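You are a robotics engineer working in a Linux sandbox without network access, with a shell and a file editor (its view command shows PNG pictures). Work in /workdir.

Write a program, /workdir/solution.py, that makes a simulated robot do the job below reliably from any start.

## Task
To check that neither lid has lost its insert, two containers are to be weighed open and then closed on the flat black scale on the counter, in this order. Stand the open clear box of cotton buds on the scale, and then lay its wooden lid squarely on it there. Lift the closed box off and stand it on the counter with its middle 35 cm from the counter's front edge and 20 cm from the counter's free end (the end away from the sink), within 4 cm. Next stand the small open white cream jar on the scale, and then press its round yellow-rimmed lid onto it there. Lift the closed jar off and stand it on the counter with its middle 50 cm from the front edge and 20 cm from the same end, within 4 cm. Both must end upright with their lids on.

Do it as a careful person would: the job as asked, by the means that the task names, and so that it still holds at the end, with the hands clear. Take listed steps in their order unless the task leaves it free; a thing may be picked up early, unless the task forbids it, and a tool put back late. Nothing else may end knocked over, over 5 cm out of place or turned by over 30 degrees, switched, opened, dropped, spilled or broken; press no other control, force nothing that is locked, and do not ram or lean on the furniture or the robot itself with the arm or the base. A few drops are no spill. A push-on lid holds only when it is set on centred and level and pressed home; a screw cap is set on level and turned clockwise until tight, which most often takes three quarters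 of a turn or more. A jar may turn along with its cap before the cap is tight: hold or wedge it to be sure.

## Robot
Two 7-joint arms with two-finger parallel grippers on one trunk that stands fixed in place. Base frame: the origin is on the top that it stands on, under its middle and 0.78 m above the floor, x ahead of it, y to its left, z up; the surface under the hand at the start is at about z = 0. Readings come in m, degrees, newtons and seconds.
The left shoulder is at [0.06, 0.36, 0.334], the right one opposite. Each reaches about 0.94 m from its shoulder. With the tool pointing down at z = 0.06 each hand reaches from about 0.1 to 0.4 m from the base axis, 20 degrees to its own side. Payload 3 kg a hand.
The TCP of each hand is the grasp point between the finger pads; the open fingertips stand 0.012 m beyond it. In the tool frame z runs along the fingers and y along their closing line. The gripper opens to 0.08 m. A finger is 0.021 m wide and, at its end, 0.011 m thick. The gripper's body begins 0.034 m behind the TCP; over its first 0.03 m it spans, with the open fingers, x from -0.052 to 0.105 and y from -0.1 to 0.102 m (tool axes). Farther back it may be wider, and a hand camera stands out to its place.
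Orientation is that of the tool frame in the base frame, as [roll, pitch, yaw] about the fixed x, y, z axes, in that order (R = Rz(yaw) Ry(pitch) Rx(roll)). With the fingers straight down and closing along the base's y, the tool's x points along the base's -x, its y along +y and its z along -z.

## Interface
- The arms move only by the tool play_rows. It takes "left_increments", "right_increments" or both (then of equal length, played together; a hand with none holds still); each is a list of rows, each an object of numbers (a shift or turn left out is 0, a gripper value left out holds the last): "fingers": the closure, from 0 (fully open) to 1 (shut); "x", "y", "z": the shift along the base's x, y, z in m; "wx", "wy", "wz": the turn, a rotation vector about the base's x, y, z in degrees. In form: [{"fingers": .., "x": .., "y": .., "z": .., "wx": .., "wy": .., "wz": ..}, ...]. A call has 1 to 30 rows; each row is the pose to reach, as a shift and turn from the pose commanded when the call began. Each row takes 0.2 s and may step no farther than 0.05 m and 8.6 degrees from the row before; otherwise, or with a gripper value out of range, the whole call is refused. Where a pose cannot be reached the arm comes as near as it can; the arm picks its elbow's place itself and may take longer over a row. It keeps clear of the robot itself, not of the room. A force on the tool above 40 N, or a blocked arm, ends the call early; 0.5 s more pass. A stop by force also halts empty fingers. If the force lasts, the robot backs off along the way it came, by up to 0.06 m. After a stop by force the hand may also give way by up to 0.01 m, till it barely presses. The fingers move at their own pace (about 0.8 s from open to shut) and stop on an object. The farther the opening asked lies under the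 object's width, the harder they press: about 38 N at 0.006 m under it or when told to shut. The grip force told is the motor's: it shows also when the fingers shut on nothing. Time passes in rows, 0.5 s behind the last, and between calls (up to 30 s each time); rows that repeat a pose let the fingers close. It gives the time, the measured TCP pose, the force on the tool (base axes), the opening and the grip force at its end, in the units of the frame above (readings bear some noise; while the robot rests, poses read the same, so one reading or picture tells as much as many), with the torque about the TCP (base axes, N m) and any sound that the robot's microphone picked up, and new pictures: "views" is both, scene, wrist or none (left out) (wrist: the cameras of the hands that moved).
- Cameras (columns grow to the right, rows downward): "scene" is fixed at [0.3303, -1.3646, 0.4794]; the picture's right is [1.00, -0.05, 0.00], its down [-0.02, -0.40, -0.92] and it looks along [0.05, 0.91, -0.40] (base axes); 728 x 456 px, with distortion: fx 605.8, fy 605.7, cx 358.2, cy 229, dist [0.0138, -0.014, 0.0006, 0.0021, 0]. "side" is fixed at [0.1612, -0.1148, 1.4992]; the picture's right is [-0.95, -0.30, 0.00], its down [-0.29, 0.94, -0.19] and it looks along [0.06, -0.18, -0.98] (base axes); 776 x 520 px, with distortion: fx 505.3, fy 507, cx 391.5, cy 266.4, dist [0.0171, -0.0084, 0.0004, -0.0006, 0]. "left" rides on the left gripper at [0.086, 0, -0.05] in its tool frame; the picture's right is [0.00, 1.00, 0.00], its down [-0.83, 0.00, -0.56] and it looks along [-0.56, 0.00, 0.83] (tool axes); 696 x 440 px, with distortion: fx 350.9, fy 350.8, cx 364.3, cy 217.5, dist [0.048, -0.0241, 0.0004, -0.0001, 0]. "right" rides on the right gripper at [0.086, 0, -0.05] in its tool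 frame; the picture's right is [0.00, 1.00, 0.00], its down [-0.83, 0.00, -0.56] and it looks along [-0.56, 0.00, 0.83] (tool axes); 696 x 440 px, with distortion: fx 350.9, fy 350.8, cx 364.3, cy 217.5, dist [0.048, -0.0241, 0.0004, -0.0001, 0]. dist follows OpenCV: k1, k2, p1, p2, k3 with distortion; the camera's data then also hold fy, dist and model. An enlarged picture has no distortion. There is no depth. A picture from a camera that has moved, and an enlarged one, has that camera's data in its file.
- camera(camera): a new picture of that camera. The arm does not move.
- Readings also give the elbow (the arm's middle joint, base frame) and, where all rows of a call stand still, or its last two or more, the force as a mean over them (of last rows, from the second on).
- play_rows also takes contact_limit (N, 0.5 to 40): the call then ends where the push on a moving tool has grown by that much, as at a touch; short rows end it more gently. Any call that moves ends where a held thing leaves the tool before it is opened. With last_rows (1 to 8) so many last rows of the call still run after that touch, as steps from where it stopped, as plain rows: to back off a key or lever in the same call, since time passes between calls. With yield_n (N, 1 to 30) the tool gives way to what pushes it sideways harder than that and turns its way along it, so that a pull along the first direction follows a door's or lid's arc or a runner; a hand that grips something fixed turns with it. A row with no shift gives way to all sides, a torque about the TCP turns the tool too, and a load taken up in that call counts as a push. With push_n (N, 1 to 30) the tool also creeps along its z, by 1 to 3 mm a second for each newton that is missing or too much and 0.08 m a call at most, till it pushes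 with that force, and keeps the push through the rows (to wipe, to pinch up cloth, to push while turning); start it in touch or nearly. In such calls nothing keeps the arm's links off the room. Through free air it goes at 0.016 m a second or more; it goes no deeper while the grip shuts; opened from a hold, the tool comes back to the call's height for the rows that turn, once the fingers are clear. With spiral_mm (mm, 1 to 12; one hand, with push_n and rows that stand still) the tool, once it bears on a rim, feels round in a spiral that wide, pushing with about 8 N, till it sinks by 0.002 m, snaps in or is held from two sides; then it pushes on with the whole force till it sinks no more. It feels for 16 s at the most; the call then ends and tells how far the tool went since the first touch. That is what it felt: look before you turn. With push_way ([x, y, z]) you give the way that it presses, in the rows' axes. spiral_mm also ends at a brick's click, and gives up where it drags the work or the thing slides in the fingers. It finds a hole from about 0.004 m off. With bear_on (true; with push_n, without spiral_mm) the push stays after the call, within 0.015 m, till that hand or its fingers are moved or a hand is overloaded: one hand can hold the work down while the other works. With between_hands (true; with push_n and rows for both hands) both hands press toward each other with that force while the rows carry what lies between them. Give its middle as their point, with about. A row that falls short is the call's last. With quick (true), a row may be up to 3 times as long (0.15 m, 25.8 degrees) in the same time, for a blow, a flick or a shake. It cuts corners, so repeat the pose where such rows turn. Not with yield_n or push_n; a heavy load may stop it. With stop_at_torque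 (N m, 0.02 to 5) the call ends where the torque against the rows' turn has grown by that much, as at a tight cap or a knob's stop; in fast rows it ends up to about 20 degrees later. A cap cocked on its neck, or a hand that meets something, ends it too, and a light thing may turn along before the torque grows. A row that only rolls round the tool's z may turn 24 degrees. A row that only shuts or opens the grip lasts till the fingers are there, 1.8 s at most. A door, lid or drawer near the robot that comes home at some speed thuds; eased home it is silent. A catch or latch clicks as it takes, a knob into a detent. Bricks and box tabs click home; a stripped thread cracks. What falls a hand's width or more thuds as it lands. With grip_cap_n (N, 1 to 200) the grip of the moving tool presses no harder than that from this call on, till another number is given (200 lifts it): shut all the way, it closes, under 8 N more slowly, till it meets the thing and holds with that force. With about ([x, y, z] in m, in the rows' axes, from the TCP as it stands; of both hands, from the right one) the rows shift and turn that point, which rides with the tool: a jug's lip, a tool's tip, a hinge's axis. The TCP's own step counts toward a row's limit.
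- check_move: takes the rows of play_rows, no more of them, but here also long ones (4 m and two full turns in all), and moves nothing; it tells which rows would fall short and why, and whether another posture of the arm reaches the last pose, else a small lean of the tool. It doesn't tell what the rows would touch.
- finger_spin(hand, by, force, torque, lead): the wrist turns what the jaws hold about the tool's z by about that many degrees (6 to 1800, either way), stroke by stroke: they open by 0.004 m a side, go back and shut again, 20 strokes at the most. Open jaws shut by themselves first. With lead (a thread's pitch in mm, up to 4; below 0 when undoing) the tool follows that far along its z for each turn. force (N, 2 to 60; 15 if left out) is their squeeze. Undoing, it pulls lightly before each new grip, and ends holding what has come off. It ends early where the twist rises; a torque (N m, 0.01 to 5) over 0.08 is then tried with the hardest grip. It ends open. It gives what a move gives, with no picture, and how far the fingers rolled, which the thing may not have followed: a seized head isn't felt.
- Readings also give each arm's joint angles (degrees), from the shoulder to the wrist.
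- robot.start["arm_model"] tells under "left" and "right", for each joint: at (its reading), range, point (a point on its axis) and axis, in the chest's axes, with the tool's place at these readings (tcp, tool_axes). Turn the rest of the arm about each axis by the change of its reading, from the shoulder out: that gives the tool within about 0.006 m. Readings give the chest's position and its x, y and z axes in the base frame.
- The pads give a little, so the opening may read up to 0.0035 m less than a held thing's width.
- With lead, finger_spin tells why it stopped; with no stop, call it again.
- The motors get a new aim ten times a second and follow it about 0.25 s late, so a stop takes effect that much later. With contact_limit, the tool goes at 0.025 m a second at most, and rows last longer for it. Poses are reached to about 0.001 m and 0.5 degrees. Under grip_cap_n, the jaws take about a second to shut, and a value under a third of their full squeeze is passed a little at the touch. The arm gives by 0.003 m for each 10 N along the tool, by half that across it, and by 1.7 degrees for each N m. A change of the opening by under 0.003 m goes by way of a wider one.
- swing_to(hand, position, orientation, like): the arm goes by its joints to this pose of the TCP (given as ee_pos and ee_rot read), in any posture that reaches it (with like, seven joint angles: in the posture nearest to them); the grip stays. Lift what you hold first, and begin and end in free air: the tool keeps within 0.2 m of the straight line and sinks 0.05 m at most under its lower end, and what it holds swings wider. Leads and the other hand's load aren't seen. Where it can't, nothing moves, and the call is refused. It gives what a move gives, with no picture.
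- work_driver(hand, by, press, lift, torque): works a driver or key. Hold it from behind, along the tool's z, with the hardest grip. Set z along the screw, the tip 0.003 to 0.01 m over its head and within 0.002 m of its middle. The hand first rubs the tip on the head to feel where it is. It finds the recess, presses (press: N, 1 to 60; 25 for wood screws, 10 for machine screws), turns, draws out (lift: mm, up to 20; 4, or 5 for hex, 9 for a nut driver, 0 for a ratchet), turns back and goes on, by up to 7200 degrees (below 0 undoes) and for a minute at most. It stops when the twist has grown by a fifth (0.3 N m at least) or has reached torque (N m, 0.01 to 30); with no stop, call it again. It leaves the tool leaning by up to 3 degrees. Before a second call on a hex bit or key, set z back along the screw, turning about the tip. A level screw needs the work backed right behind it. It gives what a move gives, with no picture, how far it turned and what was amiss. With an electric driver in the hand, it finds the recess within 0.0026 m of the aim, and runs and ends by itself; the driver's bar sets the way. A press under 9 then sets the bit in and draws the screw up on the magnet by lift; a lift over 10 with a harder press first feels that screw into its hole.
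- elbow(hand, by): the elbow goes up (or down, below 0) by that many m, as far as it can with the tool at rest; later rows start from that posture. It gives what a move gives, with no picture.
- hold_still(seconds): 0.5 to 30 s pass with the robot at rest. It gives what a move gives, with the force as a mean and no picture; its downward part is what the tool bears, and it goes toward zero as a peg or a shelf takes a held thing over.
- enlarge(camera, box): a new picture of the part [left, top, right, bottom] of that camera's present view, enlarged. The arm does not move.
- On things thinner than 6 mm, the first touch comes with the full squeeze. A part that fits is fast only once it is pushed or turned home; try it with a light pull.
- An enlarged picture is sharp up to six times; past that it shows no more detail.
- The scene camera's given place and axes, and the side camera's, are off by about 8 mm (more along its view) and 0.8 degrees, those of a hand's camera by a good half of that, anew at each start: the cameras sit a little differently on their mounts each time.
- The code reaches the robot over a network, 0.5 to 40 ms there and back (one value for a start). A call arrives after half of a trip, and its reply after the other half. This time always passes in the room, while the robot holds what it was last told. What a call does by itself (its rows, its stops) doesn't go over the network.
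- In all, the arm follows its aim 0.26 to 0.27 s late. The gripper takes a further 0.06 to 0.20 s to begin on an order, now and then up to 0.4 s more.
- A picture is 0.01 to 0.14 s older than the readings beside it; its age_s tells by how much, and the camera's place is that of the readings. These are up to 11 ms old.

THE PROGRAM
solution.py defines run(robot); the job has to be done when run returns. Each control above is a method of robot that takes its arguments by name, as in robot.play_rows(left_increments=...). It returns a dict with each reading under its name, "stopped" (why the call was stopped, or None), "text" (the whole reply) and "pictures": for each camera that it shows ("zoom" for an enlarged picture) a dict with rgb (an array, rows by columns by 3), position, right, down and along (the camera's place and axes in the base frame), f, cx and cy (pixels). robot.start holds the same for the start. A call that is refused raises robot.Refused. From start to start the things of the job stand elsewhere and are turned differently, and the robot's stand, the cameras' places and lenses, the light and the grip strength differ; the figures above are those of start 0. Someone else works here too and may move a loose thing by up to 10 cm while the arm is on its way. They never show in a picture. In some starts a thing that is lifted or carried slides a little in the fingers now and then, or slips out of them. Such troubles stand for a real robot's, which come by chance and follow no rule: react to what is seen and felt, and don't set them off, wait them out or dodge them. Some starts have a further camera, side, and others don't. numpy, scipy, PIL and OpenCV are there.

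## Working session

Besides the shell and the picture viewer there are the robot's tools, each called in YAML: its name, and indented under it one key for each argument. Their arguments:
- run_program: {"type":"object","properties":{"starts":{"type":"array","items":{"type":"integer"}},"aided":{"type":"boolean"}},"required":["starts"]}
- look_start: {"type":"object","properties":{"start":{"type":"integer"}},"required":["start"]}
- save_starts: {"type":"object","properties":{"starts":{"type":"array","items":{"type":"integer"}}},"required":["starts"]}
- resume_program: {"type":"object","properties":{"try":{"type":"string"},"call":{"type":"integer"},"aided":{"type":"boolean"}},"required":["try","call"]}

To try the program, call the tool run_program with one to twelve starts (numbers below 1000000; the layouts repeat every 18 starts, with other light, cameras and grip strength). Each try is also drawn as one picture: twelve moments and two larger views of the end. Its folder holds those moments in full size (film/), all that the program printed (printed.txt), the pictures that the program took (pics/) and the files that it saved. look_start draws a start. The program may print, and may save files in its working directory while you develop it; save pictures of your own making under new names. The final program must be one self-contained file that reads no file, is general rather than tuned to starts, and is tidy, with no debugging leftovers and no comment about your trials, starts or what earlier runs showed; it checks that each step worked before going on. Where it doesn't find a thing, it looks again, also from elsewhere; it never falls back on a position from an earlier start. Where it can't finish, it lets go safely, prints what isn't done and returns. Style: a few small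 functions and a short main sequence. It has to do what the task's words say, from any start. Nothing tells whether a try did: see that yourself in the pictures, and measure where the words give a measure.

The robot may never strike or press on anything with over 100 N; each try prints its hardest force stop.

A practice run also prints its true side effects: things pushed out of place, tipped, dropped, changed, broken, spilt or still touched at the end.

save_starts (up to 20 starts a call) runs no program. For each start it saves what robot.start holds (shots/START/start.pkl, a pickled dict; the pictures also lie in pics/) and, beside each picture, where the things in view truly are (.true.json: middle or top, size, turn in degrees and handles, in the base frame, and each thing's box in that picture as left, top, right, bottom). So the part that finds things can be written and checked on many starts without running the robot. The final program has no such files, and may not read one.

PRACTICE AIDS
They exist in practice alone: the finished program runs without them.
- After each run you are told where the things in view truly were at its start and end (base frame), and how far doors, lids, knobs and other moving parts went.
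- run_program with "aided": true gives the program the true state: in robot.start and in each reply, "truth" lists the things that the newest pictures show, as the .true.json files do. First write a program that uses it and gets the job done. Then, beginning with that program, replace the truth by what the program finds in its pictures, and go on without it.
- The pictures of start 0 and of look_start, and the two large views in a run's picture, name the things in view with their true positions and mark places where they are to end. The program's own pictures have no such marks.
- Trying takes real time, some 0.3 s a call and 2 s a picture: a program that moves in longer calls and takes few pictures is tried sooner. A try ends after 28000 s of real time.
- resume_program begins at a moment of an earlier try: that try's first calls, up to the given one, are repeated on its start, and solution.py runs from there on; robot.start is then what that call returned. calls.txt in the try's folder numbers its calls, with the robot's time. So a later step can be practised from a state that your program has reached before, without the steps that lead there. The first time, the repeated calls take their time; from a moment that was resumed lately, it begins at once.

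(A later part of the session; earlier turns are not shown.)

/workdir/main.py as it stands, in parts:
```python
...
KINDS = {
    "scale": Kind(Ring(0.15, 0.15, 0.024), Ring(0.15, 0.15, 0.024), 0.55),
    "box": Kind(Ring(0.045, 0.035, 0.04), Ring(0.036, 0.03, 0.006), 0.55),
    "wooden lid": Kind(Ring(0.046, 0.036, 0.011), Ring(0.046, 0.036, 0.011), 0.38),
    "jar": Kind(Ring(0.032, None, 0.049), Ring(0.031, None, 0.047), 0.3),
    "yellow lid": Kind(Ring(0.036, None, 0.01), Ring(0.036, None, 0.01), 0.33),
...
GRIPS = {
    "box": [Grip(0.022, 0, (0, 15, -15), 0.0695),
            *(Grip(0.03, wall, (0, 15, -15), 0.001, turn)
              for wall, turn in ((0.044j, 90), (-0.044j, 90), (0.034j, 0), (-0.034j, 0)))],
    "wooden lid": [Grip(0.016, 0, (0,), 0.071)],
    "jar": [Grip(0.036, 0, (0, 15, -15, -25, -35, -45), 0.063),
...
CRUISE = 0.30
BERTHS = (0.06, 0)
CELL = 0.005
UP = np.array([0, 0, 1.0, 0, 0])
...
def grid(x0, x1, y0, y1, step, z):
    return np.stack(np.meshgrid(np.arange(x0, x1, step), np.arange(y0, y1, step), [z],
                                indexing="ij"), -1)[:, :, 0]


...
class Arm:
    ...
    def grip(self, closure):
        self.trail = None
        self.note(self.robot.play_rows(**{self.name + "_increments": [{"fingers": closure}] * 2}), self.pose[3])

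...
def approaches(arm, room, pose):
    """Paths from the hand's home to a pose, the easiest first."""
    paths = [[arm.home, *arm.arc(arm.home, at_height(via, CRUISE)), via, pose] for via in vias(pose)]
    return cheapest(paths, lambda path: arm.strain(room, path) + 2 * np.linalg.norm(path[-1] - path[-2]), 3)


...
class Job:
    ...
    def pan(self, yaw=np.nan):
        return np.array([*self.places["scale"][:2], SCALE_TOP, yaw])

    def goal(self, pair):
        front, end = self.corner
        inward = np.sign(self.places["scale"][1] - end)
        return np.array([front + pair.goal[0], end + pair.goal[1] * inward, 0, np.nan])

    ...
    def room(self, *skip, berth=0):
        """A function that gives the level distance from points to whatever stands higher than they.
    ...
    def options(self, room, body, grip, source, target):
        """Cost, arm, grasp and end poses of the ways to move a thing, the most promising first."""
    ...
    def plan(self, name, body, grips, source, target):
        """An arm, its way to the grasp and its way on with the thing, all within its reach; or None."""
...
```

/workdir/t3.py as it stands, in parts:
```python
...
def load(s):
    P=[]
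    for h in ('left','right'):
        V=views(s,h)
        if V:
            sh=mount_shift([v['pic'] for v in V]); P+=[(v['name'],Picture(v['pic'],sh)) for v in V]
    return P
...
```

```bash
cd /workdir && sed -n 660,1000p main.py; cat shim.py; cat t28.py; cat st.py; cat sl.sh
```

```text
        place = detect(name, [picture], around(guess, 0.15), [guess[2]], 0.6)
        if place is None:
            raise Trouble(f"the {name} is not where it was expected")
        floor = self.support(place)
        outline = "cream" if name == "jar" and not floor else name
        # The jar's pale colour tells its place only to a centimetre.
        starts = [place] + [place + 0.01 * way for way in COMPASS[::4] if name == "jar"]
        place, share = lock_on(picture, outline, starts, free_z=name in SEATS)
        level = min(floor, floor + SEATS.get(name, 0), key=lambda z: abs(z - place[2]))
        # A loose lid that is caught on the rim stands hardly higher, but its outline fits less well.
        if abs(place[2] - level) < 0.005 and share > (0.85 if name == "wooden lid" and level > floor else 0.4):
            self.tilted.discard(name)
            place = fit(picture, outline, at_height(place, level))[0]
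        elif np.linalg.norm((place - guess)[:2]) > 0.035:
            raise Trouble(f"the {name} is not seen clearly")
        elif name in SEATS:
            self.tilted.add(name)
        self.places[name] = place
        return place

    # Finding a free way.

    def covers(self, body, place, margin=0):
        return depth_in(body, self.cells[..., 0] - place[0], self.cells[..., 1] - place[1], place[3]) > -margin

    def room(self, *skip, berth=0):
        """A function that gives the level distance from points to whatever stands higher than they.

        Tall things count as wider by the berth, and as higher: a thin spout or handle may go unseen.
        """
        heights = self.heights.copy()
        if berth:
            tall = (heights + 0.04) * ((heights > 0.13) & (heights < 1) & (self.cells[..., 0] > 0.2))
            disc = cv2.getStructuringElement(cv2.MORPH_ELLIPSE, (2 * round(berth / CELL) + 1,) * 2)
            heights = np.maximum(heights, cv2.dilate(tall, disc))
        standing = [(KINDS[name].body, place) for name, place in self.places.items() if name not in skip]
        standing += [(Ring(0.065, None, 0.4), np.append(arm.shoulder[:2], [0, 0])) for arm in self.arms]
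        for body, place in standing:
            heights = np.maximum(heights, self.covers(body, place) * (place[2] + body.z))
        layers = np.array([cv2.distanceTransform(np.uint8(heights <= z + 0.001), cv2.DIST_L2, 5)
                           for z in np.arange(0, 0.42, CELL)]).transpose(1, 2, 0) * CELL

        def distance(points):
            index = ((points - self.cells[0, 0]) / CELL + [0.5, 0.5, 0.2]).astype(int)
            return layers[tuple(np.moveaxis(index.clip(0, np.subtract(layers.shape, 1)), -1, 0))]
        return distance

    def options(self, room, body, grip, source, target):
        """Cost, arm, grasp and end poses of the ways to move a thing, the most promising first."""
        found = []
        for arm in self.seeing():
            ends = [(arm.strain(room, [hover(end), end]), end) for end in grasps(body, grip, target)]
            for grasp in grasps(body, grip, source):
                tries = sum(np.allclose(grasp, other, 0, [0.02, 0.02, 0.01, 7, 1]) for other in self.tried)
                price = arm.strain(room, [hover(grasp), grasp]) + abs(grasp[4]) / 30
                price += tries if tries < 3 else np.inf
                fitting = sorted(((cost + abs(end[3] - grasp[3]) / 180, end) for cost, end in ends
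                                  if end[4] == grasp[4] and cost + price < np.inf), key=lambda item: item[0])
                if fitting:
                    found.append((price + fitting[0][0], arm, grasp, [end for _, end in fitting[:5:2]]))
        return sorted(found, key=lambda item: item[0])

    def plan(self, name, body, grips, source, target):
        """An arm, its way to the grasp and its way on with the thing, all within its reach; or None."""
        rooms = [self.room(name, berth=berth) for berth in BERTHS]
        for grip, room, heights in product(grips, rooms, ((0.042, 0.06), (0.075, 0.1, 0.13))):
            lifts = {max(height - source[2], 0.02) for height in heights}
            for _, arm, grasp, ends in self.options(room, body, grip, source, target)[:60]:
                paths = carries(arm, room, grasp, ends, load_points(body, grip, grasp[4]), lifts)
                ways = approaches(arm, room, hover(grasp)) if paths else []
                way = next((way for way in ways if arm.reaches([*way[1:], grasp])), None)
                for carry in paths if way else []:
                    if arm.reaches([*way[1:], grasp, *carry]):
                        return Plan(arm, grip, way[1:], grasp, carry)
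        return None

    # Handling.

    def pick(self, plan, name, body, below=0):
        """Look at a thing from close by and take it; False if the plan does not suit it as it lies."""
        arm, grip, way, grasp, carry = plan
        was_tilted = name in self.tilted
        self.tried.append(grasp)
        place = self.spot(arm.picture(*way), name, self.places[name])
        fresh = min(grasps(body, grip._replace(leans=[grasp[4]]), place - [0, 0, below, 0]),
                    key=lambda pose: abs(pose[3] - grasp[3]))
        if np.any(abs(fresh - grasp)[:4] > [0.015, 0.015, 0.008, 12]) or was_tilted != (name in self.tilted):
            self.tried.pop()
            return False
        if not arm.reaches([hover(fresh), fresh, *carry]):
            return False
        arm.go(hover(fresh), (hover(fresh) + fresh) / 2 + 0.01 * UP)
        arm.settle((hover(fresh) + fresh) / 2 + 0.01 * UP)
        if arm.touch(fresh):
            raise Trouble(f"a finger met something beside the {name}")
        arm.settle(fresh)
        arm.grip(1)
        if abs(arm.gap - grip.gap) > 0.004:
            arm.grip(0)
            raise Trouble(f"the {name} is not in the fingers")
        arm.trail = [arm.pose, *carry[:-1]]
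        return True

    def move(self, name, body, grips, target, below=0):
        """Carry a thing to a place; a closed container goes by its lid's name and reaches so far below it."""
        plan = self.plan(name, body, grips, self.places[name] - [0, 0, below, 0], target)
        if plan is None:
            raise Trouble(f"no hand has a free way to move the {name}")
        if self.pick(plan, name, body, below):
            arm = plan.arm
            arm.go(*plan.carry[:-1], step=0.03)
            if not arm.touch(plan.carry[-1] - 0.008 * UP):
                self.pressed.discard(name)
                raise Trouble(f"the {name} did not meet its stand")
            arm.grip(0)
            self.let_go[name] = arm.pose
            self.spot(arm.picture(hover(arm.pose)), name, target + [0, 0, below, 0])

    def stroke(self, room, grip, place, slide):
        """An arm, its way and a pose at a place, from which the fingertips can slide on so far; or None."""
        poses = product(self.seeing(), grasps(Ring(0, None, 0), grip, place))
        for arm, pose in cheapest(poses, lambda c: c[0].strain(room, [hover(c[1]), c[1], c[1] + slide]), 10):
            for way in approaches(arm, room, hover(pose)):
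                if arm.reaches([*way[1:], pose, pose + slide]):
                    return arm, way[1:], pose
        return None

    def slides(self, name, room):
        """Shifts that would take a flat thing to where a hand has room to grip it, the easiest first."""
        place, body = self.places[name], KINDS[name].body

        def cost(shift):
            foot = [body._replace(z=0.003)]
            clear = min(room(outline_points(foot, place + shift * part)).min() for part in (0.4, 0.7, 1))
            if clear < 0.006 or self.support(place + 1.3 * shift) < self.support(place):
                return np.inf
            return 10 * np.linalg.norm(shift) + min(
                arm.strain(room, [hover(grasp), grasp])
                for arm in self.seeing() for grasp in grasps(body, GRIPS[name][0], place + shift))

        return cheapest([length * way for length in np.arange(0.04, 0.15, 0.02) for way in COMPASS], cost, 6)

    def drag(self, name):
        """Slide a lid out of a tight spot, under the shut fingertips."""
        room, before = self.room(name), self.places[name]
        before[2] = self.support(before)
        for shift, grip in product(self.slides(name, room), PRESSES):
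            slide = np.append(shift, 0)
            if found := self.stroke(room, grip, before + 0.006 * shift / np.linalg.norm(shift), slide):
                break
        else:
            raise Trouble(f"no hand can take the {name}")
        arm, way, press = found
        moved = (self.spot(arm.picture(*way), name, before) - before)[:2]
        if np.linalg.norm(moved) > 0.02:
            return
        press[:2] += moved
        arm.grip(1)
        arm.go(press + 0.03 * UP)
        if not arm.touch(press - 0.006 * UP):
            raise Trouble(f"the {name} was not under the fingers")
        arm.play(dense([arm.pose, arm.pose + slide], 0.006), push_n=4, push_way=[0, 0, -1])
        arm.go(hover(press + slide))
        arm.grip(0)
        self.spot(arm.picture(arm.pose), name, before + shift)

    def nudge_off(self, name, prop):
        """Push a fallen thing off the prop's edge with the shut fingertips; False if it doesn't lean there."""
        place, body, edge = self.places[name], KINDS[name].body, KINDS[prop].body

        def depth(points):
            return depth_in(edge, *(points[..., :2] - self.places[prop][:2]).T, self.places[prop][3]).max()

        # The lid of a leaning, closed container stands farther out than the container's foot.
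        gap = 0.03 if place[2] > SCALE_TOP else 0.004
        if depth(place) > (0 if prop == "scale" else -0.01) or depth(outline_points([body], place)) < -gap:
            return False
        away = min(COMPASS, key=lambda way: depth(place + 0.05 * way))
        slide = np.append(away, 0) * (0.1 + depth(place))
        behind = at_height(place - 0.075 * away, self.places[prop][2] + edge.z)
        found = self.stroke(self.room(name), NUDGE, behind, slide)
        if found:
            arm, way, pose = found
            arm.go(*way)
            arm.grip(1)
            arm.touch(pose)
            arm.touch(arm.pose + slide, 8)
            self.clear_hands()
        return bool(found)

    # The steps.

    def stand_on_scale(self, pair):
        name, body, room = pair.container, KINDS[pair.container].body, self.room(pair.container)

        def later(yaw):
            """How hard it will be to take the closed container off again."""
            ways = self.options(room, body, pair.grip, self.pan(yaw), self.goal(pair))
            return ways[0][0] if ways else np.inf

        self.move(name, body, GRIPS[name], self.pan(min(range(-90, 90, 15), key=later) if body.b else 0))

    def put_lid_on(self, pair):
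        body, lid, before = KINDS[pair.lid].body, self.places[pair.lid], self.places[pair.container]
        self.pressed.discard(pair.lid)
        grips = [] if pair.lid in self.tilted else GRIPS[pair.lid]
        plan = self.plan(pair.lid, body, grips, lid, before + [0, 0, pair.seat + 0.01, 0])
        if plan is None:
            return self.drag(pair.lid)
        arm, way, carry = plan.arm, plan.way, plan.carry
        # The container is measured with the camera and heading that will bring the lid, so that errors cancel.
        look = at_height(carry[-1], before[2] + 0.1)
        container = self.spot(arm.picture(*arm.over(look), look), pair.container, before)
        if np.linalg.norm((container - before)[:2]) > 0.02:
            return
        if not self.pick(plan._replace(way=[*arm.over(way[-2]), *way[-2:]]), pair.lid, body):
            return
        hang = arm.pose[2] - self.places[pair.lid][2]
        held = held_place(arm.picture(*carry[:-1], step=0.03), pair.lid, arm.pose[:4] - [0, 0, hang, 0])
        heading = arm.pose[3]
        if body.b:
            held = squared(held, arm.pose)
            if pair.container in self.let_go:
                container = squared(container, self.let_go[pair.container])
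            heading += seen_from(arm.pose, container)[1] - seen_from(arm.pose, held)[1]
        seated = np.array([*container[:2], container[2] + pair.seat + arm.pose[2] - held[2], heading, 0])
        arm.seat(pair, ahead(seated, -seen_from(arm.pose, held)[0]))
        arm.grip(0)
        self.pressed.add(pair.lid)
        del self.places[pair.container]
        self.spot(arm.picture(hover(arm.pose)), pair.lid, container + [0, 0, pair.seat, 0])

    def next_step(self, pair):
        lid = KINDS[pair.lid].body
        if self.shut(pair):
            self.move(pair.lid, lid._replace(z=pair.seat + lid.z), [pair.grip], self.goal(pair), pair.seat)
        elif self.covered(pair):
            self.move(pair.lid, lid, GRIPS[pair.lid], self.spare_place())
        elif pair.lid not in self.places or pair.container not in self.places:
            raise Trouble(f"the {pair.container} or its lid is not found")
        elif self.on_pan(self.places[pair.container]):
            self.put_lid_on(pair)
        else:
            self.stand_on_scale(pair)

    def park(self, arm):
        """Take an empty hand home by a free way, and give its arm the posture that it began with."""
        ways = (way[-2::-1] for berth in BERTHS for way in approaches(arm, self.room(*KINDS, berth=berth), arm.pose))
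        arm.go(*next((way for way in ways if arm.reaches(way)), arm.over(arm.home)))
        turn = rotation(arm.home).as_euler("xyz", True)
        arm.note(self.robot.swing_to(hand=arm.name, position=arm.home[:3].tolist(), orientation=turn.tolist(),
                                     like=arm.posture), 0)

    def clear_hands(self):
        """Put back whatever is still held, and take the hands home."""
        for arm in self.arms:
            if arm.posture is None and arm.pose[2] < 0.4:
                arm.go(arm.pose + [-0.04, 0, 0.42 - arm.pose[2], 0, 0])
        for arm in sorted(self.arms, key=lambda arm: -arm.side * arm.pose[1]):
            if arm.trail:
                arm.put_back()
            if arm.pose[2] < 0.07 or arm.gap < 0.078:
                arm.go(hover(arm.pose))
            if arm.gap < 0.078:
                arm.grip(0)
            if arm.posture is None or self.heights is None:
                arm.go(arm.home)
                arm.posture = list(arm.reply[arm.name + "_joint angles"])
            elif np.linalg.norm((arm.pose - arm.home)[:3]) > 0.02:
                self.park(arm)

    def work(self, offset):
        """Look over the counter and do what is left to do; True if nothing was."""
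        self.clear_hands()
        self.survey(offset)
        if any(self.nudge_off(name, prop) for name, prop in PROPS if {name, prop} <= set(self.places)):
            self.survey(offset)
        todo = [pair for pair in PAIRS if not self.done(pair)]
        for pair in todo:
            for _ in range(10):
                if not self.done(pair):
                    self.next_step(pair)
                    self.clear_hands()
            if not self.done(pair):
                raise Trouble(f"the {pair.container} does not stay as it is put")
        return not todo


def run(robot):
    warnings.simplefilter("ignore")
    job = Job(robot)
    for offset in (0, 0.06, -0.04) * 3:
        try:
            if job.work(offset):
                print("Both containers were weighed open and closed, and stand shut at their places.")
                return
        except (Trouble, robot.Refused) as trouble:
            print(f"Looking again: {trouble}.")
    with suppress(Trouble, robot.Refused):
        job.clear_hands()
    print("Not done:", ", ".join(pair.container for pair in PAIRS if not job.done(pair)) or "the last check")


# ================= development shim
import pickle as _pk, time as _time, traceback as _tb
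np.set_printoptions(precision=4, suppress=True, linewidth=200)
_N = {'cotton bud box': 'box', 'cotton bud box lid': 'wooden lid', 'body butter jar': 'jar', 'bathroom scale': 'scale'}
_S = dict(truth={}, n=0, calls=0, checks=0, t=0, log=None, k=0)
def _log(*a):
    print(f"[{_S['calls']}|{_S['t']:.0f}s]", *a, file=_S['log'], flush=True)
class _Robot:
    def __init__(s, r): s._r = r; s.start = r.start; s.Refused = r.Refused
    def __getattr__(s, n):
        f = getattr(s._r, n)
        def call(**k):
            r = f(**k); _S['calls'] += 1; _S['t'] = r.get('t', _S['t'])
            if n == 'check_move':
                _S['checks'] += 1
                if 'short' in r['text']: print('      check:', r['text'][:230].replace('\n', ' '), file=_S['log'])
            else:
                extra = [l for l in r['text'].split('\n') if l and not l.startswith(('left_', 'right_', 't:', 'chest', 'left joints', 'right joints', 'stops so far')) and 'png' not in l]
                if r.get('stopped') or extra or 'contact_limit' in k or 'push_n' in k:
                    h = 'left' if 'left_increments' in k or k.get('hand') == 'left' else 'right'
                    _log('  ', n, h, r[h + '_ee_pos'], 'F', r[h + '_contact_force'], 'gap', r[h + '_finger_gap'], (r.get('stopped') or '')[:70], [e[:120] for e in extra if not (r.get('stopped') and r['stopped'][:20] in e)])
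            if r.get('truth') is not None and r.get('pictures'):
                _S['fresh'] = set()
                for t in r['truth']:
                    m = 'yellow lid' if t['name'] == 'lid' and t['size'][0] > 0.05 else _N.get(t['name'])
                    if m: _S['truth'][m] = t; _S['fresh'].add(m)
            return r
        return call
_fit = fit
def fit(picture, outline, place, free_z=False):
    out = _fit(picture, outline, place, free_z)
    name = {'buds': 'box', 'cream': 'jar'}.get(outline, outline); t = _S['truth'].get(name) if name in _S.get('fresh', ()) else None
    e = ''
    if t:
        true = np.array([*t['centre'][:2], t['foot_top_z'][0], t['yaw']]); d = out[0] - true
        e = f"err {(d[:3]*1e3).round(1)} yaw {(d[3]+90)%180-90:.1f} tilt {t['tilt']}"
    _S['n'] += 1
    p = Picture.__new__(Picture); p.__dict__.update(picture.__dict__); p.rgb = p.rgb.astype(np.float16)
    _pk.dump(dict(pic=p.__dict__, outline=outline, guess=place, out=out, truth=t, free=free_z), open(f"fit{_S['n']:02d}.pkl", 'wb'))
    _log('  fit', _S['n'], outline, out[0], f'share {out[1]:.2f}', e)
    return out
_detect = detect
def detect(name, pictures, area, heights, demand=1.0):
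    score, place = max((match(name, pictures, area, z) for z in heights), key=lambda item: item[0])
    if len(pictures) == 1 or score < KINDS[name].least + 0.15: _log('  detect', name, len(pictures), f'{score:.2f}', place)
    return place if score > demand * KINDS[name].least else None
def _wrap(cls, name, after=None):
    f = getattr(cls, name)
    def g(self, *a, **k):
        if after is None: _log(name, getattr(a[0], 'container', a[0]) if a else '')
        r = f(self, *a, **k)
        if after: after(self, a, r)
        return r
    setattr(cls, name, g)
for _n in ('stand_on_scale', 'put_lid_on', 'move', 'drag'): _wrap(Job, _n)
_wrap(Job, 'plan', lambda s, a, p: _log('  plan', _S['checks'], p and f'{p.arm.name} {p.grip.ahead} {p.grasp} via {(p.way[-2] - p.way[-1])[:2]} lift {p.carry[0][2] - p.grasp[2]:.3f} {(p.carry[1] - p.carry[0])[:2]} end {p.carry[-1]}'))
def _sv(s, a, r):
    _log('survey', np.round(s.corner, 3), 'wall', round(s.cells[(s.heights == 1).all(1).argmax(), 0, 0], 3), {k[:3]: v if v is None else v.round(3).tolist() for k, v in s.places.items()}, [None if x.shift is None else (x.shift * 1e3).round(1).tolist() for x in s.arms])
    _S['k'] += 1; np.save(f"heights{_S['k']}.npy", s.heights.astype(np.float16)); _pk.dump(dict(places=s.places, corner=s.corner, y0=s.cells[0, 0, 1]), open(f"survey{_S['k']}.pkl", 'wb'))
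_wrap(Job, 'survey', _sv)
_wrap(Job, 'spot', lambda s, a, r: a[1] in s.tilted and _log('  TILTED', a[1]))
_wrap(Job, 'nudge_off', lambda s, a, r: r and _log('nudged', a))
_wrap(Arm, 'settle', lambda s, a, r: _log('  settle', ((s.pose - a[0])[:3] * 1e3).round(1), s.pose))
_wrap(Arm, 'grip', lambda s, a, r: _log('  grip', s.name, a[0], s.gap, s.reply[s.name + '_finger_force'], s.pose))
_init = Trouble.__init__
def _tr(s, m):
    _log('TROUBLE', m); _init(s, m); _S['tr'] = _S.get('tr', 0) + 1
    if _S['tr'] > _MAXT: raise RuntimeError('too many troubles')
_MAXT = 5
Trouble.__init__ = _tr
_run = run
def run(robot):
    _S['log'] = open('log.txt', 'w')
    try: _run(_Robot(robot))
    except Exception: _log('CRASH', _tb.format_exc()); print('CRASH', _tb.format_exc()[-100:])
    _log('end')
import glob,pickle,numpy as np,warnings,sys,cv2
from multiprocessing import Pool
warnings.simplefilter('ignore')
import main as M
from itertools import product
class R: start=pickle.load(open('shots/0/start.pkl','rb'))
M.Arm.reaches=lambda s,p:True
def getjob(f):
    S=pickle.load(open(f.replace('heights','survey').replace('npy','pkl'),'rb')); job=M.Job(R); job.heights=np.load(f).astype(float); job.places=S['places']; job.corner=S['corner']
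    job.cells=M.grid(-0.2,0.86,S['y0'],S['y0']+1.61,M.CELL,0)[:job.heights.shape[0],:job.heights.shape[1]]; return job
def mkroom(job,name,berth,thr,top,cap):
    heights=job.heights.copy(); tall=np.maximum(heights,top)*((heights>thr)&(heights<1)&(job.cells[...,0]>0.2))
    halo=cv2.dilate(tall,cv2.getStructuringElement(cv2.MORPH_ELLIPSE,(2*round(berth/M.CELL)+1,)*2))*(berth>0)
    standing=[(M.KINDS[n].body,p) for n,p in job.places.items() if n!=name]+[(M.Ring(0.065,None,0.4),np.append(a.shoulder[:2],[0,0])) for a in job.arms]
    for b,p in standing: heights=np.maximum(heights,job.covers(b,p)*(p[2]+b.z))
    layers=np.array([cv2.distanceTransform(np.uint8(np.maximum(heights,halo*(z>cap))<=z+0.001),cv2.DIST_L2,5) for z in np.arange(0,0.42,M.CELL)]).transpose(1,2,0)*M.CELL
    def d(points):
        i=((points-job.cells[0,0])/M.CELL+[0.5,0.5,0.2]).astype(int); return layers[tuple(np.moveaxis(i.clip(0,np.subtract(layers.shape,1)),-1,0))]
    return d
def clear(p,ys):
    poses=M.dense([*p.way,p.grasp,*p.carry],0.01); ax=M.rotation(poses).as_matrix()
    P=(poses[:,None,:3]+M.HAND@ax.transpose(0,2,1)).reshape(-1,3)
    al=ax[:,:,2]; fl=poses[:,:3]-0.207*al; o=np.cross(al,np.cross(fl-p.arm.shoulder,al)); W=fl-0.088*o/np.linalg.norm(o,axis=1,keepdims=True)
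    S=np.array([[x,ys+0.51,0.175] for x in np.arange(0.362,0.435,0.005)])
    return min(M.spatial.cKDTree(P).query(S)[0].min()-0.006, M.spatial.cKDTree(W).query(S)[0].min()-0.066)
SCH=eval(sys.argv[1])
def one(a):
    f,n=a; job=getjob(f); ys=-0.69 if n==3 else -0.59; job.arms[1].shift=np.zeros(3); out=[]
    job.places['jar']=np.array([*{0:(0.138,-0.136),3:(0.111,-0.226),6:(0.054,-0.15)}[n],0,0])
    for k in ('box','wooden lid'): job.places.pop(k,0)
    for berths,thr,top,cap in SCH:
        r='none'
        for b in berths:
            room=mkroom(job,'jar',b,thr,top,cap); job.room=lambda *a,**k:room; M.BERTHS=(0,)
            p=job.plan('jar',M.KINDS['jar'].body,M.GRIPS['jar'],job.places['jar'],job.pan(0))
            if p: r=f'b{b*100:.0f} h{p.grasp[3]:3.0f} l{(p.carry[0][2]-p.grasp[2])*100:2.0f} c{clear(p,ys)*1e3:3.0f}'; break
        out.append(f'{r:18}')
    H=job.heights; near=lambda x,y:H[np.hypot(job.cells[...,0]-x,job.cells[...,1]-y)<0.05].max()
    return f'{n} {f[5:-4].replace("start","").replace("/heights",":"):10} d{near(.43,ys+.51):.2f} c{near(.28,ys+.625):.2f} | '+' | '.join(out)
if __name__=='__main__':
    A=[(f,int(f.split('start')[1].split('/')[0])%18) for f in sorted(glob.glob('runs/0*/heights[12].npy'))]
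    A=sorted([a for a in A if a[1] in (0,3,6) and glob.glob(a[0].replace('heights','survey').replace('npy','pkl')) and '012' not in a[0]],key=lambda a:a[1])
    for l in Pool().imap(one,A): print(l,flush=True)
import sys,re,glob
import numpy as np
# seat attempts, plans and fit errors
E={}
for f in sorted(glob.glob(f'runs/{sys.argv[1]}_start*/log.txt')):
    L=open(f).read().split('\n'); out=[]; cur=None
    for l in L:
        m=re.match(r'\[\d+\|\d+s\] (put_lid_on|move|drag) (.*)',l)
        if m: cur=[m[1][0].upper()+m[2][0],0]; out.append(cur)
        elif 'TROUBLE' in l: out.append(['!',0])
        elif ' settle ' in l and cur: cur[1]+=1
        m=re.search(r'fit \d+ ([a-z ]+) \[.*share (\S+) err \[(.*?)\] yaw (\S+) tilt (\d+)',l)
        if m: E.setdefault(m[1],[]).append([*map(float,m[3].split()),float(m[4]),float(m[2]),float(m[5])])
    print(f.split('/')[1],' '.join(a+(str(n-2) if a[0]=='P' and n>2 else '' if n or a[0] in 'D!' else '-') for a,n in out), 'snaps',sum('snap' in l for l in L),'checks',sum('check:' in l for l in L))
for k,v in E.items():
    v=np.array(v); d=np.hypot(v[:,0],v[:,1]); print(k,len(v),'xy med/max',np.median(d).round(1),d.max().round(1),'z',v[:,2].min(),v[:,2].max(),'yaw',abs(v[:,3]).max() if k in('box','wooden lid') else '','share min',v[:,4].min(),'tilt',v[:,5].max())
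#!/bin/bash
# sl.sh run start [from-line]
grep -v 'check:' runs/$1_start$2/log.txt | grep -v '^ \|^Runtime\|^$' | sed -e "s/'stops so far[^']*'//; s/stopped in row \([0-9]*\) ([a-z]* hand): the force on the tool changed.*\[/T\1 [/; s/array(//g; s/  */ /g; s/play_rows/pr/; s/\[\]//" | grep -v 'grip [a-z]* 0 ' | cut -c1-${W:-200}
```

```bash
cd /workdir && cp main.py main_v7a.py && python - <<'E'
s=open('main.py').read()
s=s.replace("BERTHS = (0.06, 0)\n","BERTHS = (0.06, 0.03, 0)\n")
s=s.replace("""            tall = (heights + 0.04) * ((heights > 0.13) & (heights < 1) & (self.cells[..., 0] > 0.2))
""","""            tall = np.maximum(heights, 0.19) * ((heights > 0.14) & (heights < 1) & (self.cells[..., 0] > 0.2))
""")
s=s.replace("for grip, room, heights in product(grips, rooms, (","for room, grip, heights in product(rooms, grips, (")
s=s.replace("""        ways = (way[-2::-1] for berth in BERTHS for way in approaches(arm, self.room(*KINDS, berth=berth), arm.pose))
""","""        rooms = (self.room(*KINDS, berth=berth) for berth in BERTHS)
        ways = (way[-2::-1] for room in rooms for way in approaches(arm, room, arm.pose))
""")
open('main.py','w').write(s)
E
diff main_v6.py main.py; awk 'length>115' main.py; ls runs | tail -20; ls runs/027_start134
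```

```text
67a68
> BERTHS = (0.06, 0.03, 0)
251c252
<     """The place of a lid in the fingers; its height is the one it was gripped at, unless it has slid."""
---
>     """The place of a lid in the fingers; its height is the one it was gripped at, unless it has slid down."""
253c254
<     return slid if abs(slid[2] - gripped[2]) > 0.0012 else fit(picture, name, gripped)[0]
---
>     return slid if slid[2] < gripped[2] - 0.0012 else fit(picture, name, gripped)[0]
459,463c460,463
<             limit = max(limit, self.pose[2] - 0.003)
<             if self.pose[2] < limit + 0.001 * pair.snaps:
<                 met = self.touch(at_height(self.pose, seated[2] - 0.007), 12 if pair.snaps else 3)
<                 if self.snapped or (met and seated[2] - 0.003 < self.pose[2] < limit):
<                     return
---
>             limit = max(limit, self.pose[2] - 0.0035)
>             met = self.touch(at_height(self.pose, seated[2] - 0.007), 12 if pair.snaps else 3)
>             if self.snapped or (met and seated[2] - 0.004 < self.pose[2] < limit):
>                 return
685,686c685,689
<     def room(self, *skip):
<         """A function that gives the level distance from points to whatever stands higher than they."""
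---
>     def room(self, *skip, berth=0):
>         """A function that gives the level distance from points to whatever stands higher than they.
> 
>         Tall things count as wider by the berth, and as higher: a thin spout or handle may go unseen.
>         """
687a691,694
>         if berth:
>             tall = np.maximum(heights, 0.19) * ((heights > 0.14) & (heights < 1) & (self.cells[..., 0] > 0.2))
>             disc = cv2.getStructuringElement(cv2.MORPH_ELLIPSE, (2 * round(berth / CELL) + 1,) * 2)
>             heights = np.maximum(heights, cv2.dilate(tall, disc))
705a713
>                 tries = sum(np.allclose(grasp, other, 0, [0.02, 0.02, 0.01, 7, 1]) for other in self.tried)
707c715
<                 price += sum(np.allclose(grasp, other, 0, [0.02, 0.02, 0.01, 7, 1]) for other in self.tried)
---
>                 price += tries if tries < 3 else np.inf
714c722
<     def plan(self, room, body, grips, source, target):
---
>     def plan(self, name, body, grips, source, target):
716c724,725
<         for grip, heights in product(grips, ((0.042, 0.06), (0.075, 0.1, 0.13))):
---
>         rooms = [self.room(name, berth=berth) for berth in BERTHS]
>         for room, grip, heights in product(rooms, grips, ((0.042, 0.06), (0.075, 0.1, 0.13))):
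730c739
<         """Look at a thing from close by and take it; False if it lies otherwise than was planned for."""
---
>         """Look at a thing from close by and take it; False if the plan does not suit it as it lies."""
739a749,750
>         if not arm.reaches([hover(fresh), fresh, *carry]):
>             return False
754c765
<         plan = self.plan(self.room(name), body, grips, self.places[name] - [0, 0, below, 0], target)
---
>         plan = self.plan(name, body, grips, self.places[name] - [0, 0, below, 0], target)
855c866
<         plan = self.plan(self.room(pair.lid), body, grips, lid, before + [0, 0, pair.seat + 0.01, 0])
---
>         plan = self.plan(pair.lid, body, grips, lid, before + [0, 0, pair.seat + 0.01, 0])
896c907,908
<         ways = [way[-2::-1] for way in approaches(arm, self.room(*KINDS), arm.pose)]
---
>         rooms = (self.room(*KINDS, berth=berth) for berth in BERTHS)
>         ways = (way[-2::-1] for room in rooms for way in approaches(arm, room, arm.pose))
028_start134
029_start137
029_start138
029_start139
029_start140
029_start141
029_start142
029_start143
029_start144
029_start145
029_start146
029_start147
029_start148
030_start147
031_start147
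032_start137
032_start143
032_start147
033_start137
034_start137
calls.txt
film.png
fit01.pkl
fit02.pkl
fit03.pkl
fit04.pkl
fit05.pkl
fit06.pkl
fit13.pkl
fit14.pkl
fit15.pkl
fit27.pkl
fit28.pkl
fit29.pkl
fit40.pkl
fit41.pkl
fit42.pkl
fit57.pkl
fit58.pkl
fit59.pkl
fit60.pkl
fit61.pkl
fit62.pkl
fit63.pkl
fit64.pkl
fit65.pkl
fit66.pkl
fit67.pkl
fit68.pkl
fit69.pkl
fit70.pkl
fit71.pkl
fit72.pkl
fit73.pkl
fit74.pkl
fit75.pkl
fit76.pkl
fit77.pkl
fit78.pkl
fit79.pkl
fit80.pkl
fit81.pkl
fit82.pkl
fit83.pkl
fit84.pkl
fit85.pkl
fit86.pkl
heights1.npy
heights2.npy
heights3.npy
heights4.npy
heights5.npy
heights6.npy
heights7.npy
log.txt
printed.txt
solution.py
survey1.pkl
survey2.pkl
survey3.pkl
survey4.pkl
survey5.pkl
survey6.pkl
survey7.pkl
```

```bash
cd /workdir && cat t27.py; ls runs/*/survey1.pkl | wc -l; ls runs/*/survey1.pkl | cut -d/ -f2 | tr '\n' ' '
```

```text
# does the berth cover the spout, and which plans come out offline?
import glob,pickle,numpy as np,warnings,sys
warnings.simplefilter('ignore')
import main as M
np.set_printoptions(precision=3,suppress=True,linewidth=200)
class R: start=pickle.load(open('shots/0/start.pkl','rb'))
M.Arm.reaches=lambda s,p:True
for f in sorted(glob.glob('runs/0*/heights*.npy')):
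    n=int(f.split('start')[1].split('/')[0])%18
    if n not in (0,3,6) or not glob.glob(f.replace('heights','survey').replace('npy','pkl')): continue
    S=pickle.load(open(f.replace('heights','survey').replace('npy','pkl'),'rb')); job=M.Job(R); job.heights=np.load(f).astype(float); job.places=S['places']; job.corner=S['corner']
    job.cells=M.grid(-0.2,0.86,S['y0'],S['y0']+1.61,M.CELL,0)[:job.heights.shape[0],:job.heights.shape[1]]
    ys=-0.69 if n==3 else -0.59; tip=np.array([[0.362,ys+0.51,0.18]]); out=f'{f[5:]} {n} tip {job.room(berth=0.06)(tip)[0]:.3f} plain {job.room()(tip)[0]:.3f}'
    if 'jar' in job.places and job.places['jar'][2]==0 and f.endswith('1.npy'):
        job.arms[1].shift=np.zeros(3)
        for b in ((0.06,),(0,)):
            M.BERTHS=b; p=job.plan('jar',M.KINDS['jar'].body,M.GRIPS['jar'],job.places['jar'],job.pan(0))
            out+=' | '+(str(p and (p.grasp[2:].tolist(),(p.way[-2]-p.way[-1])[:2].round(2).tolist(),round(p.carry[0][2]-p.grasp[2],3).item(),(p.carry[1]-p.carry[0])[:2].round(2).tolist())))
    print(out,flush=True)
60
012_start23 012_start36 012_start37 012_start39 012_start44 012_start50 014_start38 014_start40 014_start49 014_start54 015_start28 015_start33 015_start41 015_start43 015_start56 015_start57 016_start46 016_start51 016_start59 016_start61 016_start74 017_start100 017_start101 017_start102 017_start103 017_start106 017_start107 017_start91 017_start92 017_start93 017_start96 017_start97 017_start99 018_start108 018_start110 018_start111 018_start112 018_start113 018_start114 018_start116 018_start117 018_start118 018_start122 018_start123 018_start124 027_start125 027_start126 027_start127 027_start128 027_start129 027_start130 027_start131 027_start132 027_start133 027_start134 027_start135 027_start136 032_start137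 032_start143 032_start147 
```

```bash
cd /workdir && cat > t29.py <<'E'
import glob,pickle,numpy as np,warnings,sys,time
from multiprocessing import Pool
warnings.simplefilter('ignore')
import main as M
class R: start=pickle.load(open('shots/0/start.pkl','rb'))
M.Arm.reaches=lambda s,p:True
def getjob(f):
    S=pickle.load(open(f.replace('heights','survey').replace('npy','pkl'),'rb')); job=M.Job(R); job.heights=np.load(f).astype(float); job.places=S['places']; job.corner=S['corner']
    job.cells=M.grid(-0.2,0.86,S['y0'],S['y0']+1.61,M.CELL,0)[:job.heights.shape[0],:job.heights.shape[1]]; return job
def d(p): return 'none' if p is None else f"{p.arm.name[0]} g{abs(p.grip.ahead)*1e3:.0f} h{p.grasp[3]:.0f} le{p.grasp[4]:.0f} l{(p.carry[0][2]-p.grasp[2])*100:.0f} v{np.linalg.norm(p.carry[1]-p.carry[0])*100:.0f}"
def one(f):
    n=int(f.split('start')[1].split('/')[0])%18; out=[]
    job=getjob(f)
    if len(job.places)<5: return f'{n} {f} incomplete'
    for a in job.arms: a.shift=np.zeros(3)
    def both(name,body,grips,src,tgt):
        r=[]
        for b in ((0,),(0.06,0.03,0)):
            M.BERTHS=b; t=time.time(); r.append(d(job.plan(name,body,grips,src,tgt))); t=time.time()-t
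        if r[0]!=r[1] or t>10: out.append(f'{name}{"*" if src[2]>0.01 else ""}: {r[0]} -> {r[1]} ({t:.0f}s)')
    for pair in M.PAIRS:
        c,l=pair.container,pair.lid
        body=M.KINDS[c].body; room=job.room(c)
        def later(yaw):
            w=job.options(room,body,pair.grip,job.pan(yaw),job.goal(pair)); return w[0][0] if w else np.inf
        tgt=job.pan(min(range(-90,90,15),key=later) if body.b else 0)
        both(c,body,M.GRIPS[c],job.places[c],tgt); job.places[c]=tgt
        both(l,M.KINDS[l].body,M.GRIPS[l],job.places[l],tgt+[0,0,pair.seat+.01,0]); del job.places[c]; job.places[l]=tgt+[0,0,pair.seat,0]
        lb=M.KINDS[l].body
        both(l,lb._replace(z=pair.seat+lb.z),[pair.grip],tgt,job.goal(pair)); job.places[l]=np.nan_to_num(job.goal(pair))+[0,0,pair.seat,0]
    return f'{n} {f[5:-13]} '+' | '.join(out)
if __name__=='__main__':
    A=sorted([f for r in ('017','018','027') for f in glob.glob(f'runs/{r}*/heights1.npy')],key=lambda f:int(f.split('start')[1].split('/')[0])%18)
    for l in Pool(2).imap(one,A): print(l,flush=True)
E
time python t29.py
```

```text
0 018_start108 box: r g0 h6 le0 l4 v0 -> r g0 h6 le15 l4 v0 (0s) | jar: r g0 h15 le-35 l6 v0 -> r g0 h30 le-25 l13 v0 (3s) | yellow lid: r g0 h-30 le0 l4 v0 -> r g0 h-45 le0 l4 v0 (1s)
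0 027_start126 box: r g0 h6 le0 l4 v0 -> r g0 h6 le15 l4 v0 (0s) | jar: r g0 h0 le-35 l4 v0 -> r g0 h90 le-25 l13 v0 (3s)
1 017_start91 box: l g0 h-156 le0 l4 v0 -> r g0 h24 le0 l4 v0 (0s) | wooden lid*: r g40 h0 le-50 l2 v0 -> r g40 h0 le-50 l11 v0 (1s) | yellow lid: l g0 h-30 le0 l4 v0 -> l g0 h-45 le0 l4 v0 (1s) | yellow lid*: r g0 h90 le0 l2 v0 -> r g0 h30 le0 l2 v0 (1s)
1 027_start127 box: r g0 h204 le0 l4 v0 -> l g0 h24 le0 l4 v0 (0s) | yellow lid: l g0 h-30 le0 l4 v0 -> l g0 h-45 le0 l4 v0 (1s) | yellow lid*: r g0 h90 le0 l2 v0 -> r g0 h30 le0 l2 v0 (1s)
2 017_start92 box: l g0 h0 le0 l4 v0 -> l g0 h0 le15 l4 v0 (0s) | yellow lid*: r g0 h75 le0 l2 v0 -> r g0 h15 le0 l2 v0 (1s)
2 018_start110 box: l g0 h0 le0 l4 v0 -> l g0 h0 le15 l4 v0 (0s) | yellow lid*: r g0 h75 le0 l2 v0 -> r g0 h30 le0 l2 v0 (1s)
2 027_start128 wooden lid*: r g40 h0 le-50 l2 v0 -> r g40 h0 le-50 l11 v0 (1s) | yellow lid*: r g0 h75 le0 l2 v0 -> r g0 h30 le0 l2 v0 (1s)
3 017_start93 jar: r g0 h75 le-45 l6 v0 -> r g0 h75 le-45 l6 v10 (1s) | yellow lid: r g0 h-30 le0 l4 v0 -> r g0 h-45 le0 l4 v0 (1s) | yellow lid*: r g0 h-15 le0 l2 v0 -> r g0 h0 le0 l2 v0 (1s)
3 018_start111 box: r g0 h0 le0 l4 v0 -> r g0 h0 le15 l4 v0 (0s) | jar: r g0 h75 le-45 l13 v16 -> r g0 h75 le-40 l13 v16 (14s) | yellow lid: r g0 h-30 le0 l4 v0 -> r g0 h-45 le0 l4 v0 (1s) | yellow lid*: r g0 h-15 le0 l2 v0 -> r g0 h0 le0 l2 v0 (1s)
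3 027_start129 jar: r g0 h75 le-45 l6 v0 -> r g0 h75 le-45 l6 v10 (1s) | yellow lid*: r g0 h-15 le0 l2 v0 -> r g0 h15 le0 l2 v0 (1s)
4 018_start112 box: r g0 h78 le0 l4 v0 -> r g0 h78 le15 l4 v0 (0s) | yellow lid: l g0 h-30 le0 l4 v0 -> l g0 h-45 le0 l4 v0 (1s) | yellow lid*: r g0 h75 le0 l2 v0 -> r g0 h30 le0 l2 v0 (1s)
4 027_start130 box: r g0 h78 le0 l4 v0 -> r g0 h78 le15 l4 v0 (0s) | yellow lid*: r g0 h75 le0 l2 v0 -> r g0 h15 le0 l2 v0 (1s)
5 018_start113 box: l g0 h0 le0 l4 v0 -> l g0 h0 le15 l4 v0 (0s) | yellow lid*: r g0 h75 le0 l2 v0 -> r g0 h15 le0 l2 v0 (1s)
5 027_start131 yellow lid: l g0 h-30 le0 l4 v0 -> l g0 h-45 le0 l4 v0 (1s) | yellow lid*: r g0 h75 le0 l2 v0 -> r g0 h30 le0 l2 v0 (1s)
6 017_start96 box: r g0 h-24 le15 l4 v0 -> r g44 h66 le0 l4 v0 (1s) | yellow lid*: r g0 h0 le0 l2 v0 -> r g0 h15 le0 l2 v0 (1s)
6 018_start114 box: r g0 h-24 le15 l4 v0 -> r g44 h66 le15 l4 v0 (1s)
6 027_start132 box: r g0 h-24 le15 l4 v0 -> r g44 h66 le0 l4 v0 (1s) | yellow lid*: r g0 h0 le0 l2 v0 -> r g0 h15 le0 l2 v0 (1s)
7 017_start97 box: l g0 h0 le0 l4 v0 -> l g0 h0 le15 l4 v0 (0s) | wooden lid*: r g40 h0 le-50 l2 v0 -> r g40 h0 le-50 l11 v0 (1s) | yellow lid: l g0 h-30 le0 l4 v0 -> l g0 h-45 le0 l4 v0 (1s) | yellow lid*: r g0 h90 le0 l2 v0 -> r g0 h45 le0 l2 v0 (1s)
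7 027_start133 box: l g0 h0 le0 l4 v0 -> l g0 h0 le15 l4 v0 (0s) | wooden lid*: r g40 h0 le-50 l2 v0 -> r g40 h0 le-50 l11 v0 (1s) | yellow lid: l g0 h-30 le0 l4 v0 -> l g0 h-45 le0 l4 v0 (1s) | yellow lid*: r g0 h90 le0 l2 v0 -> r g0 h30 le0 l2 v0 (1s)
8 018_start116 box: l g0 h0 le0 l4 v0 -> l g0 h0 le15 l4 v0 (0s) | yellow lid*: r g0 h75 le0 l2 v0 -> r g0 h15 le0 l2 v0 (1s)
8 027_start134 yellow lid: l g0 h-45 le0 l4 v0 -> l g0 h-30 le0 l4 v0 (1s) | yellow lid*: r g0 h75 le0 l2 v0 -> r g0 h30 le0 l2 v0 (1s)
9 017_start99 box: l g0 h0 le0 l4 v0 -> l g0 h0 le15 l4 v0 (0s) | yellow lid: l g0 h-30 le0 l4 v0 -> l g0 h-45 le0 l4 v0 (1s) | yellow lid*: r g0 h75 le0 l2 v0 -> r g0 h30 le0 l2 v0 (1s)
9 018_start117 yellow lid: l g0 h-30 le0 l4 v0 -> l g0 h-45 le0 l4 v0 (1s) | yellow lid*: r g0 h75 le0 l2 v0 -> r g0 h30 le0 l2 v0 (1s)
9 027_start135 yellow lid*: r g0 h75 le0 l2 v0 -> r g0 h30 le0 l2 v0 (1s)
10 017_start100 yellow lid*: r g0 h75 le0 l2 v0 -> r g0 h15 le0 l2 v0 (1s)
10 018_start118 wooden lid*: r g40 h0 le-50 l2 v0 -> r g40 h0 le-50 l11 v0 (1s) | yellow lid*: r g0 h75 le0 l2 v0 -> r g0 h30 le0 l2 v0 (1s)
10 027_start136 box: l g0 h0 le0 l4 v0 -> l g0 h0 le15 l4 v0 (0s) | yellow lid*: r g0 h75 le0 l2 v0 -> r g0 h30 le0 l2 v0 (1s)
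11 017_start101 box: l g0 h24 le0 l4 v0 -> l g0 h24 le15 l4 v0 (0s) | yellow lid: l g0 h-30 le0 l4 v0 -> l g0 h-45 le0 l4 v0 (1s) | yellow lid*: r g0 h75 le0 l2 v0 -> r g0 h30 le0 l2 v0 (1s)
12 017_start102 wooden lid: r g0 h150 le0 l4 v0 -> l g0 h-30 le0 l4 v0 (0s) | wooden lid*: r g40 h-15 le-50 l2 v0 -> r g40 h-15 le-50 l4 v0 (1s) | yellow lid*: r g0 h90 le0 l2 v0 -> r g0 h30 le0 l2 v0 (1s)
13 017_start103 yellow lid*: r g0 h90 le0 l2 v0 -> r g0 h30 le0 l2 v0 (1s)
14 018_start122 box: l g0 h-18 le0 l4 v0 -> r g44 h72 le0 l4 v0 (0s) | wooden lid*: r g40 h0 le-50 l2 v0 -> r g40 h0 le-50 l11 v0 (1s) | yellow lid*: r g0 h75 le0 l2 v0 -> r g0 h30 le0 l2 v0 (1s)
15 018_start123 wooden lid: r g0 h138 le0 l6 v0 -> l g0 h-42 le0 l6 v0 (0s) | yellow lid*: r g0 h90 le0 l2 v0 -> r g0 h15 le0 l2 v0 (1s)
16 017_start106 box: r g0 h66 le0 l4 v0 -> r g0 h66 le15 l4 v0 (1s) | yellow lid: l g0 h-30 le0 l4 v0 -> l g0 h-45 le0 l4 v0 (1s) | yellow lid*: r g0 h90 le0 l2 v0 -> r g0 h30 le0 l2 v0 (1s)
16 018_start124 box: r g0 h66 le0 l4 v0 -> r g0 h66 le15 l4 v0 (1s) | yellow lid*: r g0 h90 le0 l2 v0 -> r g0 h30 le0 l2 v0 (1s)
17 017_start107 yellow lid: l g0 h-30 le0 l4 v0 -> l g0 h-45 le0 l4 v0 (1s) | yellow lid*: r g0 h75 le0 l2 v0 -> r g0 h30 le0 l2 v0 (1s)
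17 027_start125 yellow lid*: r g0 h75 le0 l2 v0 -> r g0 h30 le0 l2 v0 (1s)
real	2m42.141s
user	5m1.768s
sys	0m8.087s
```

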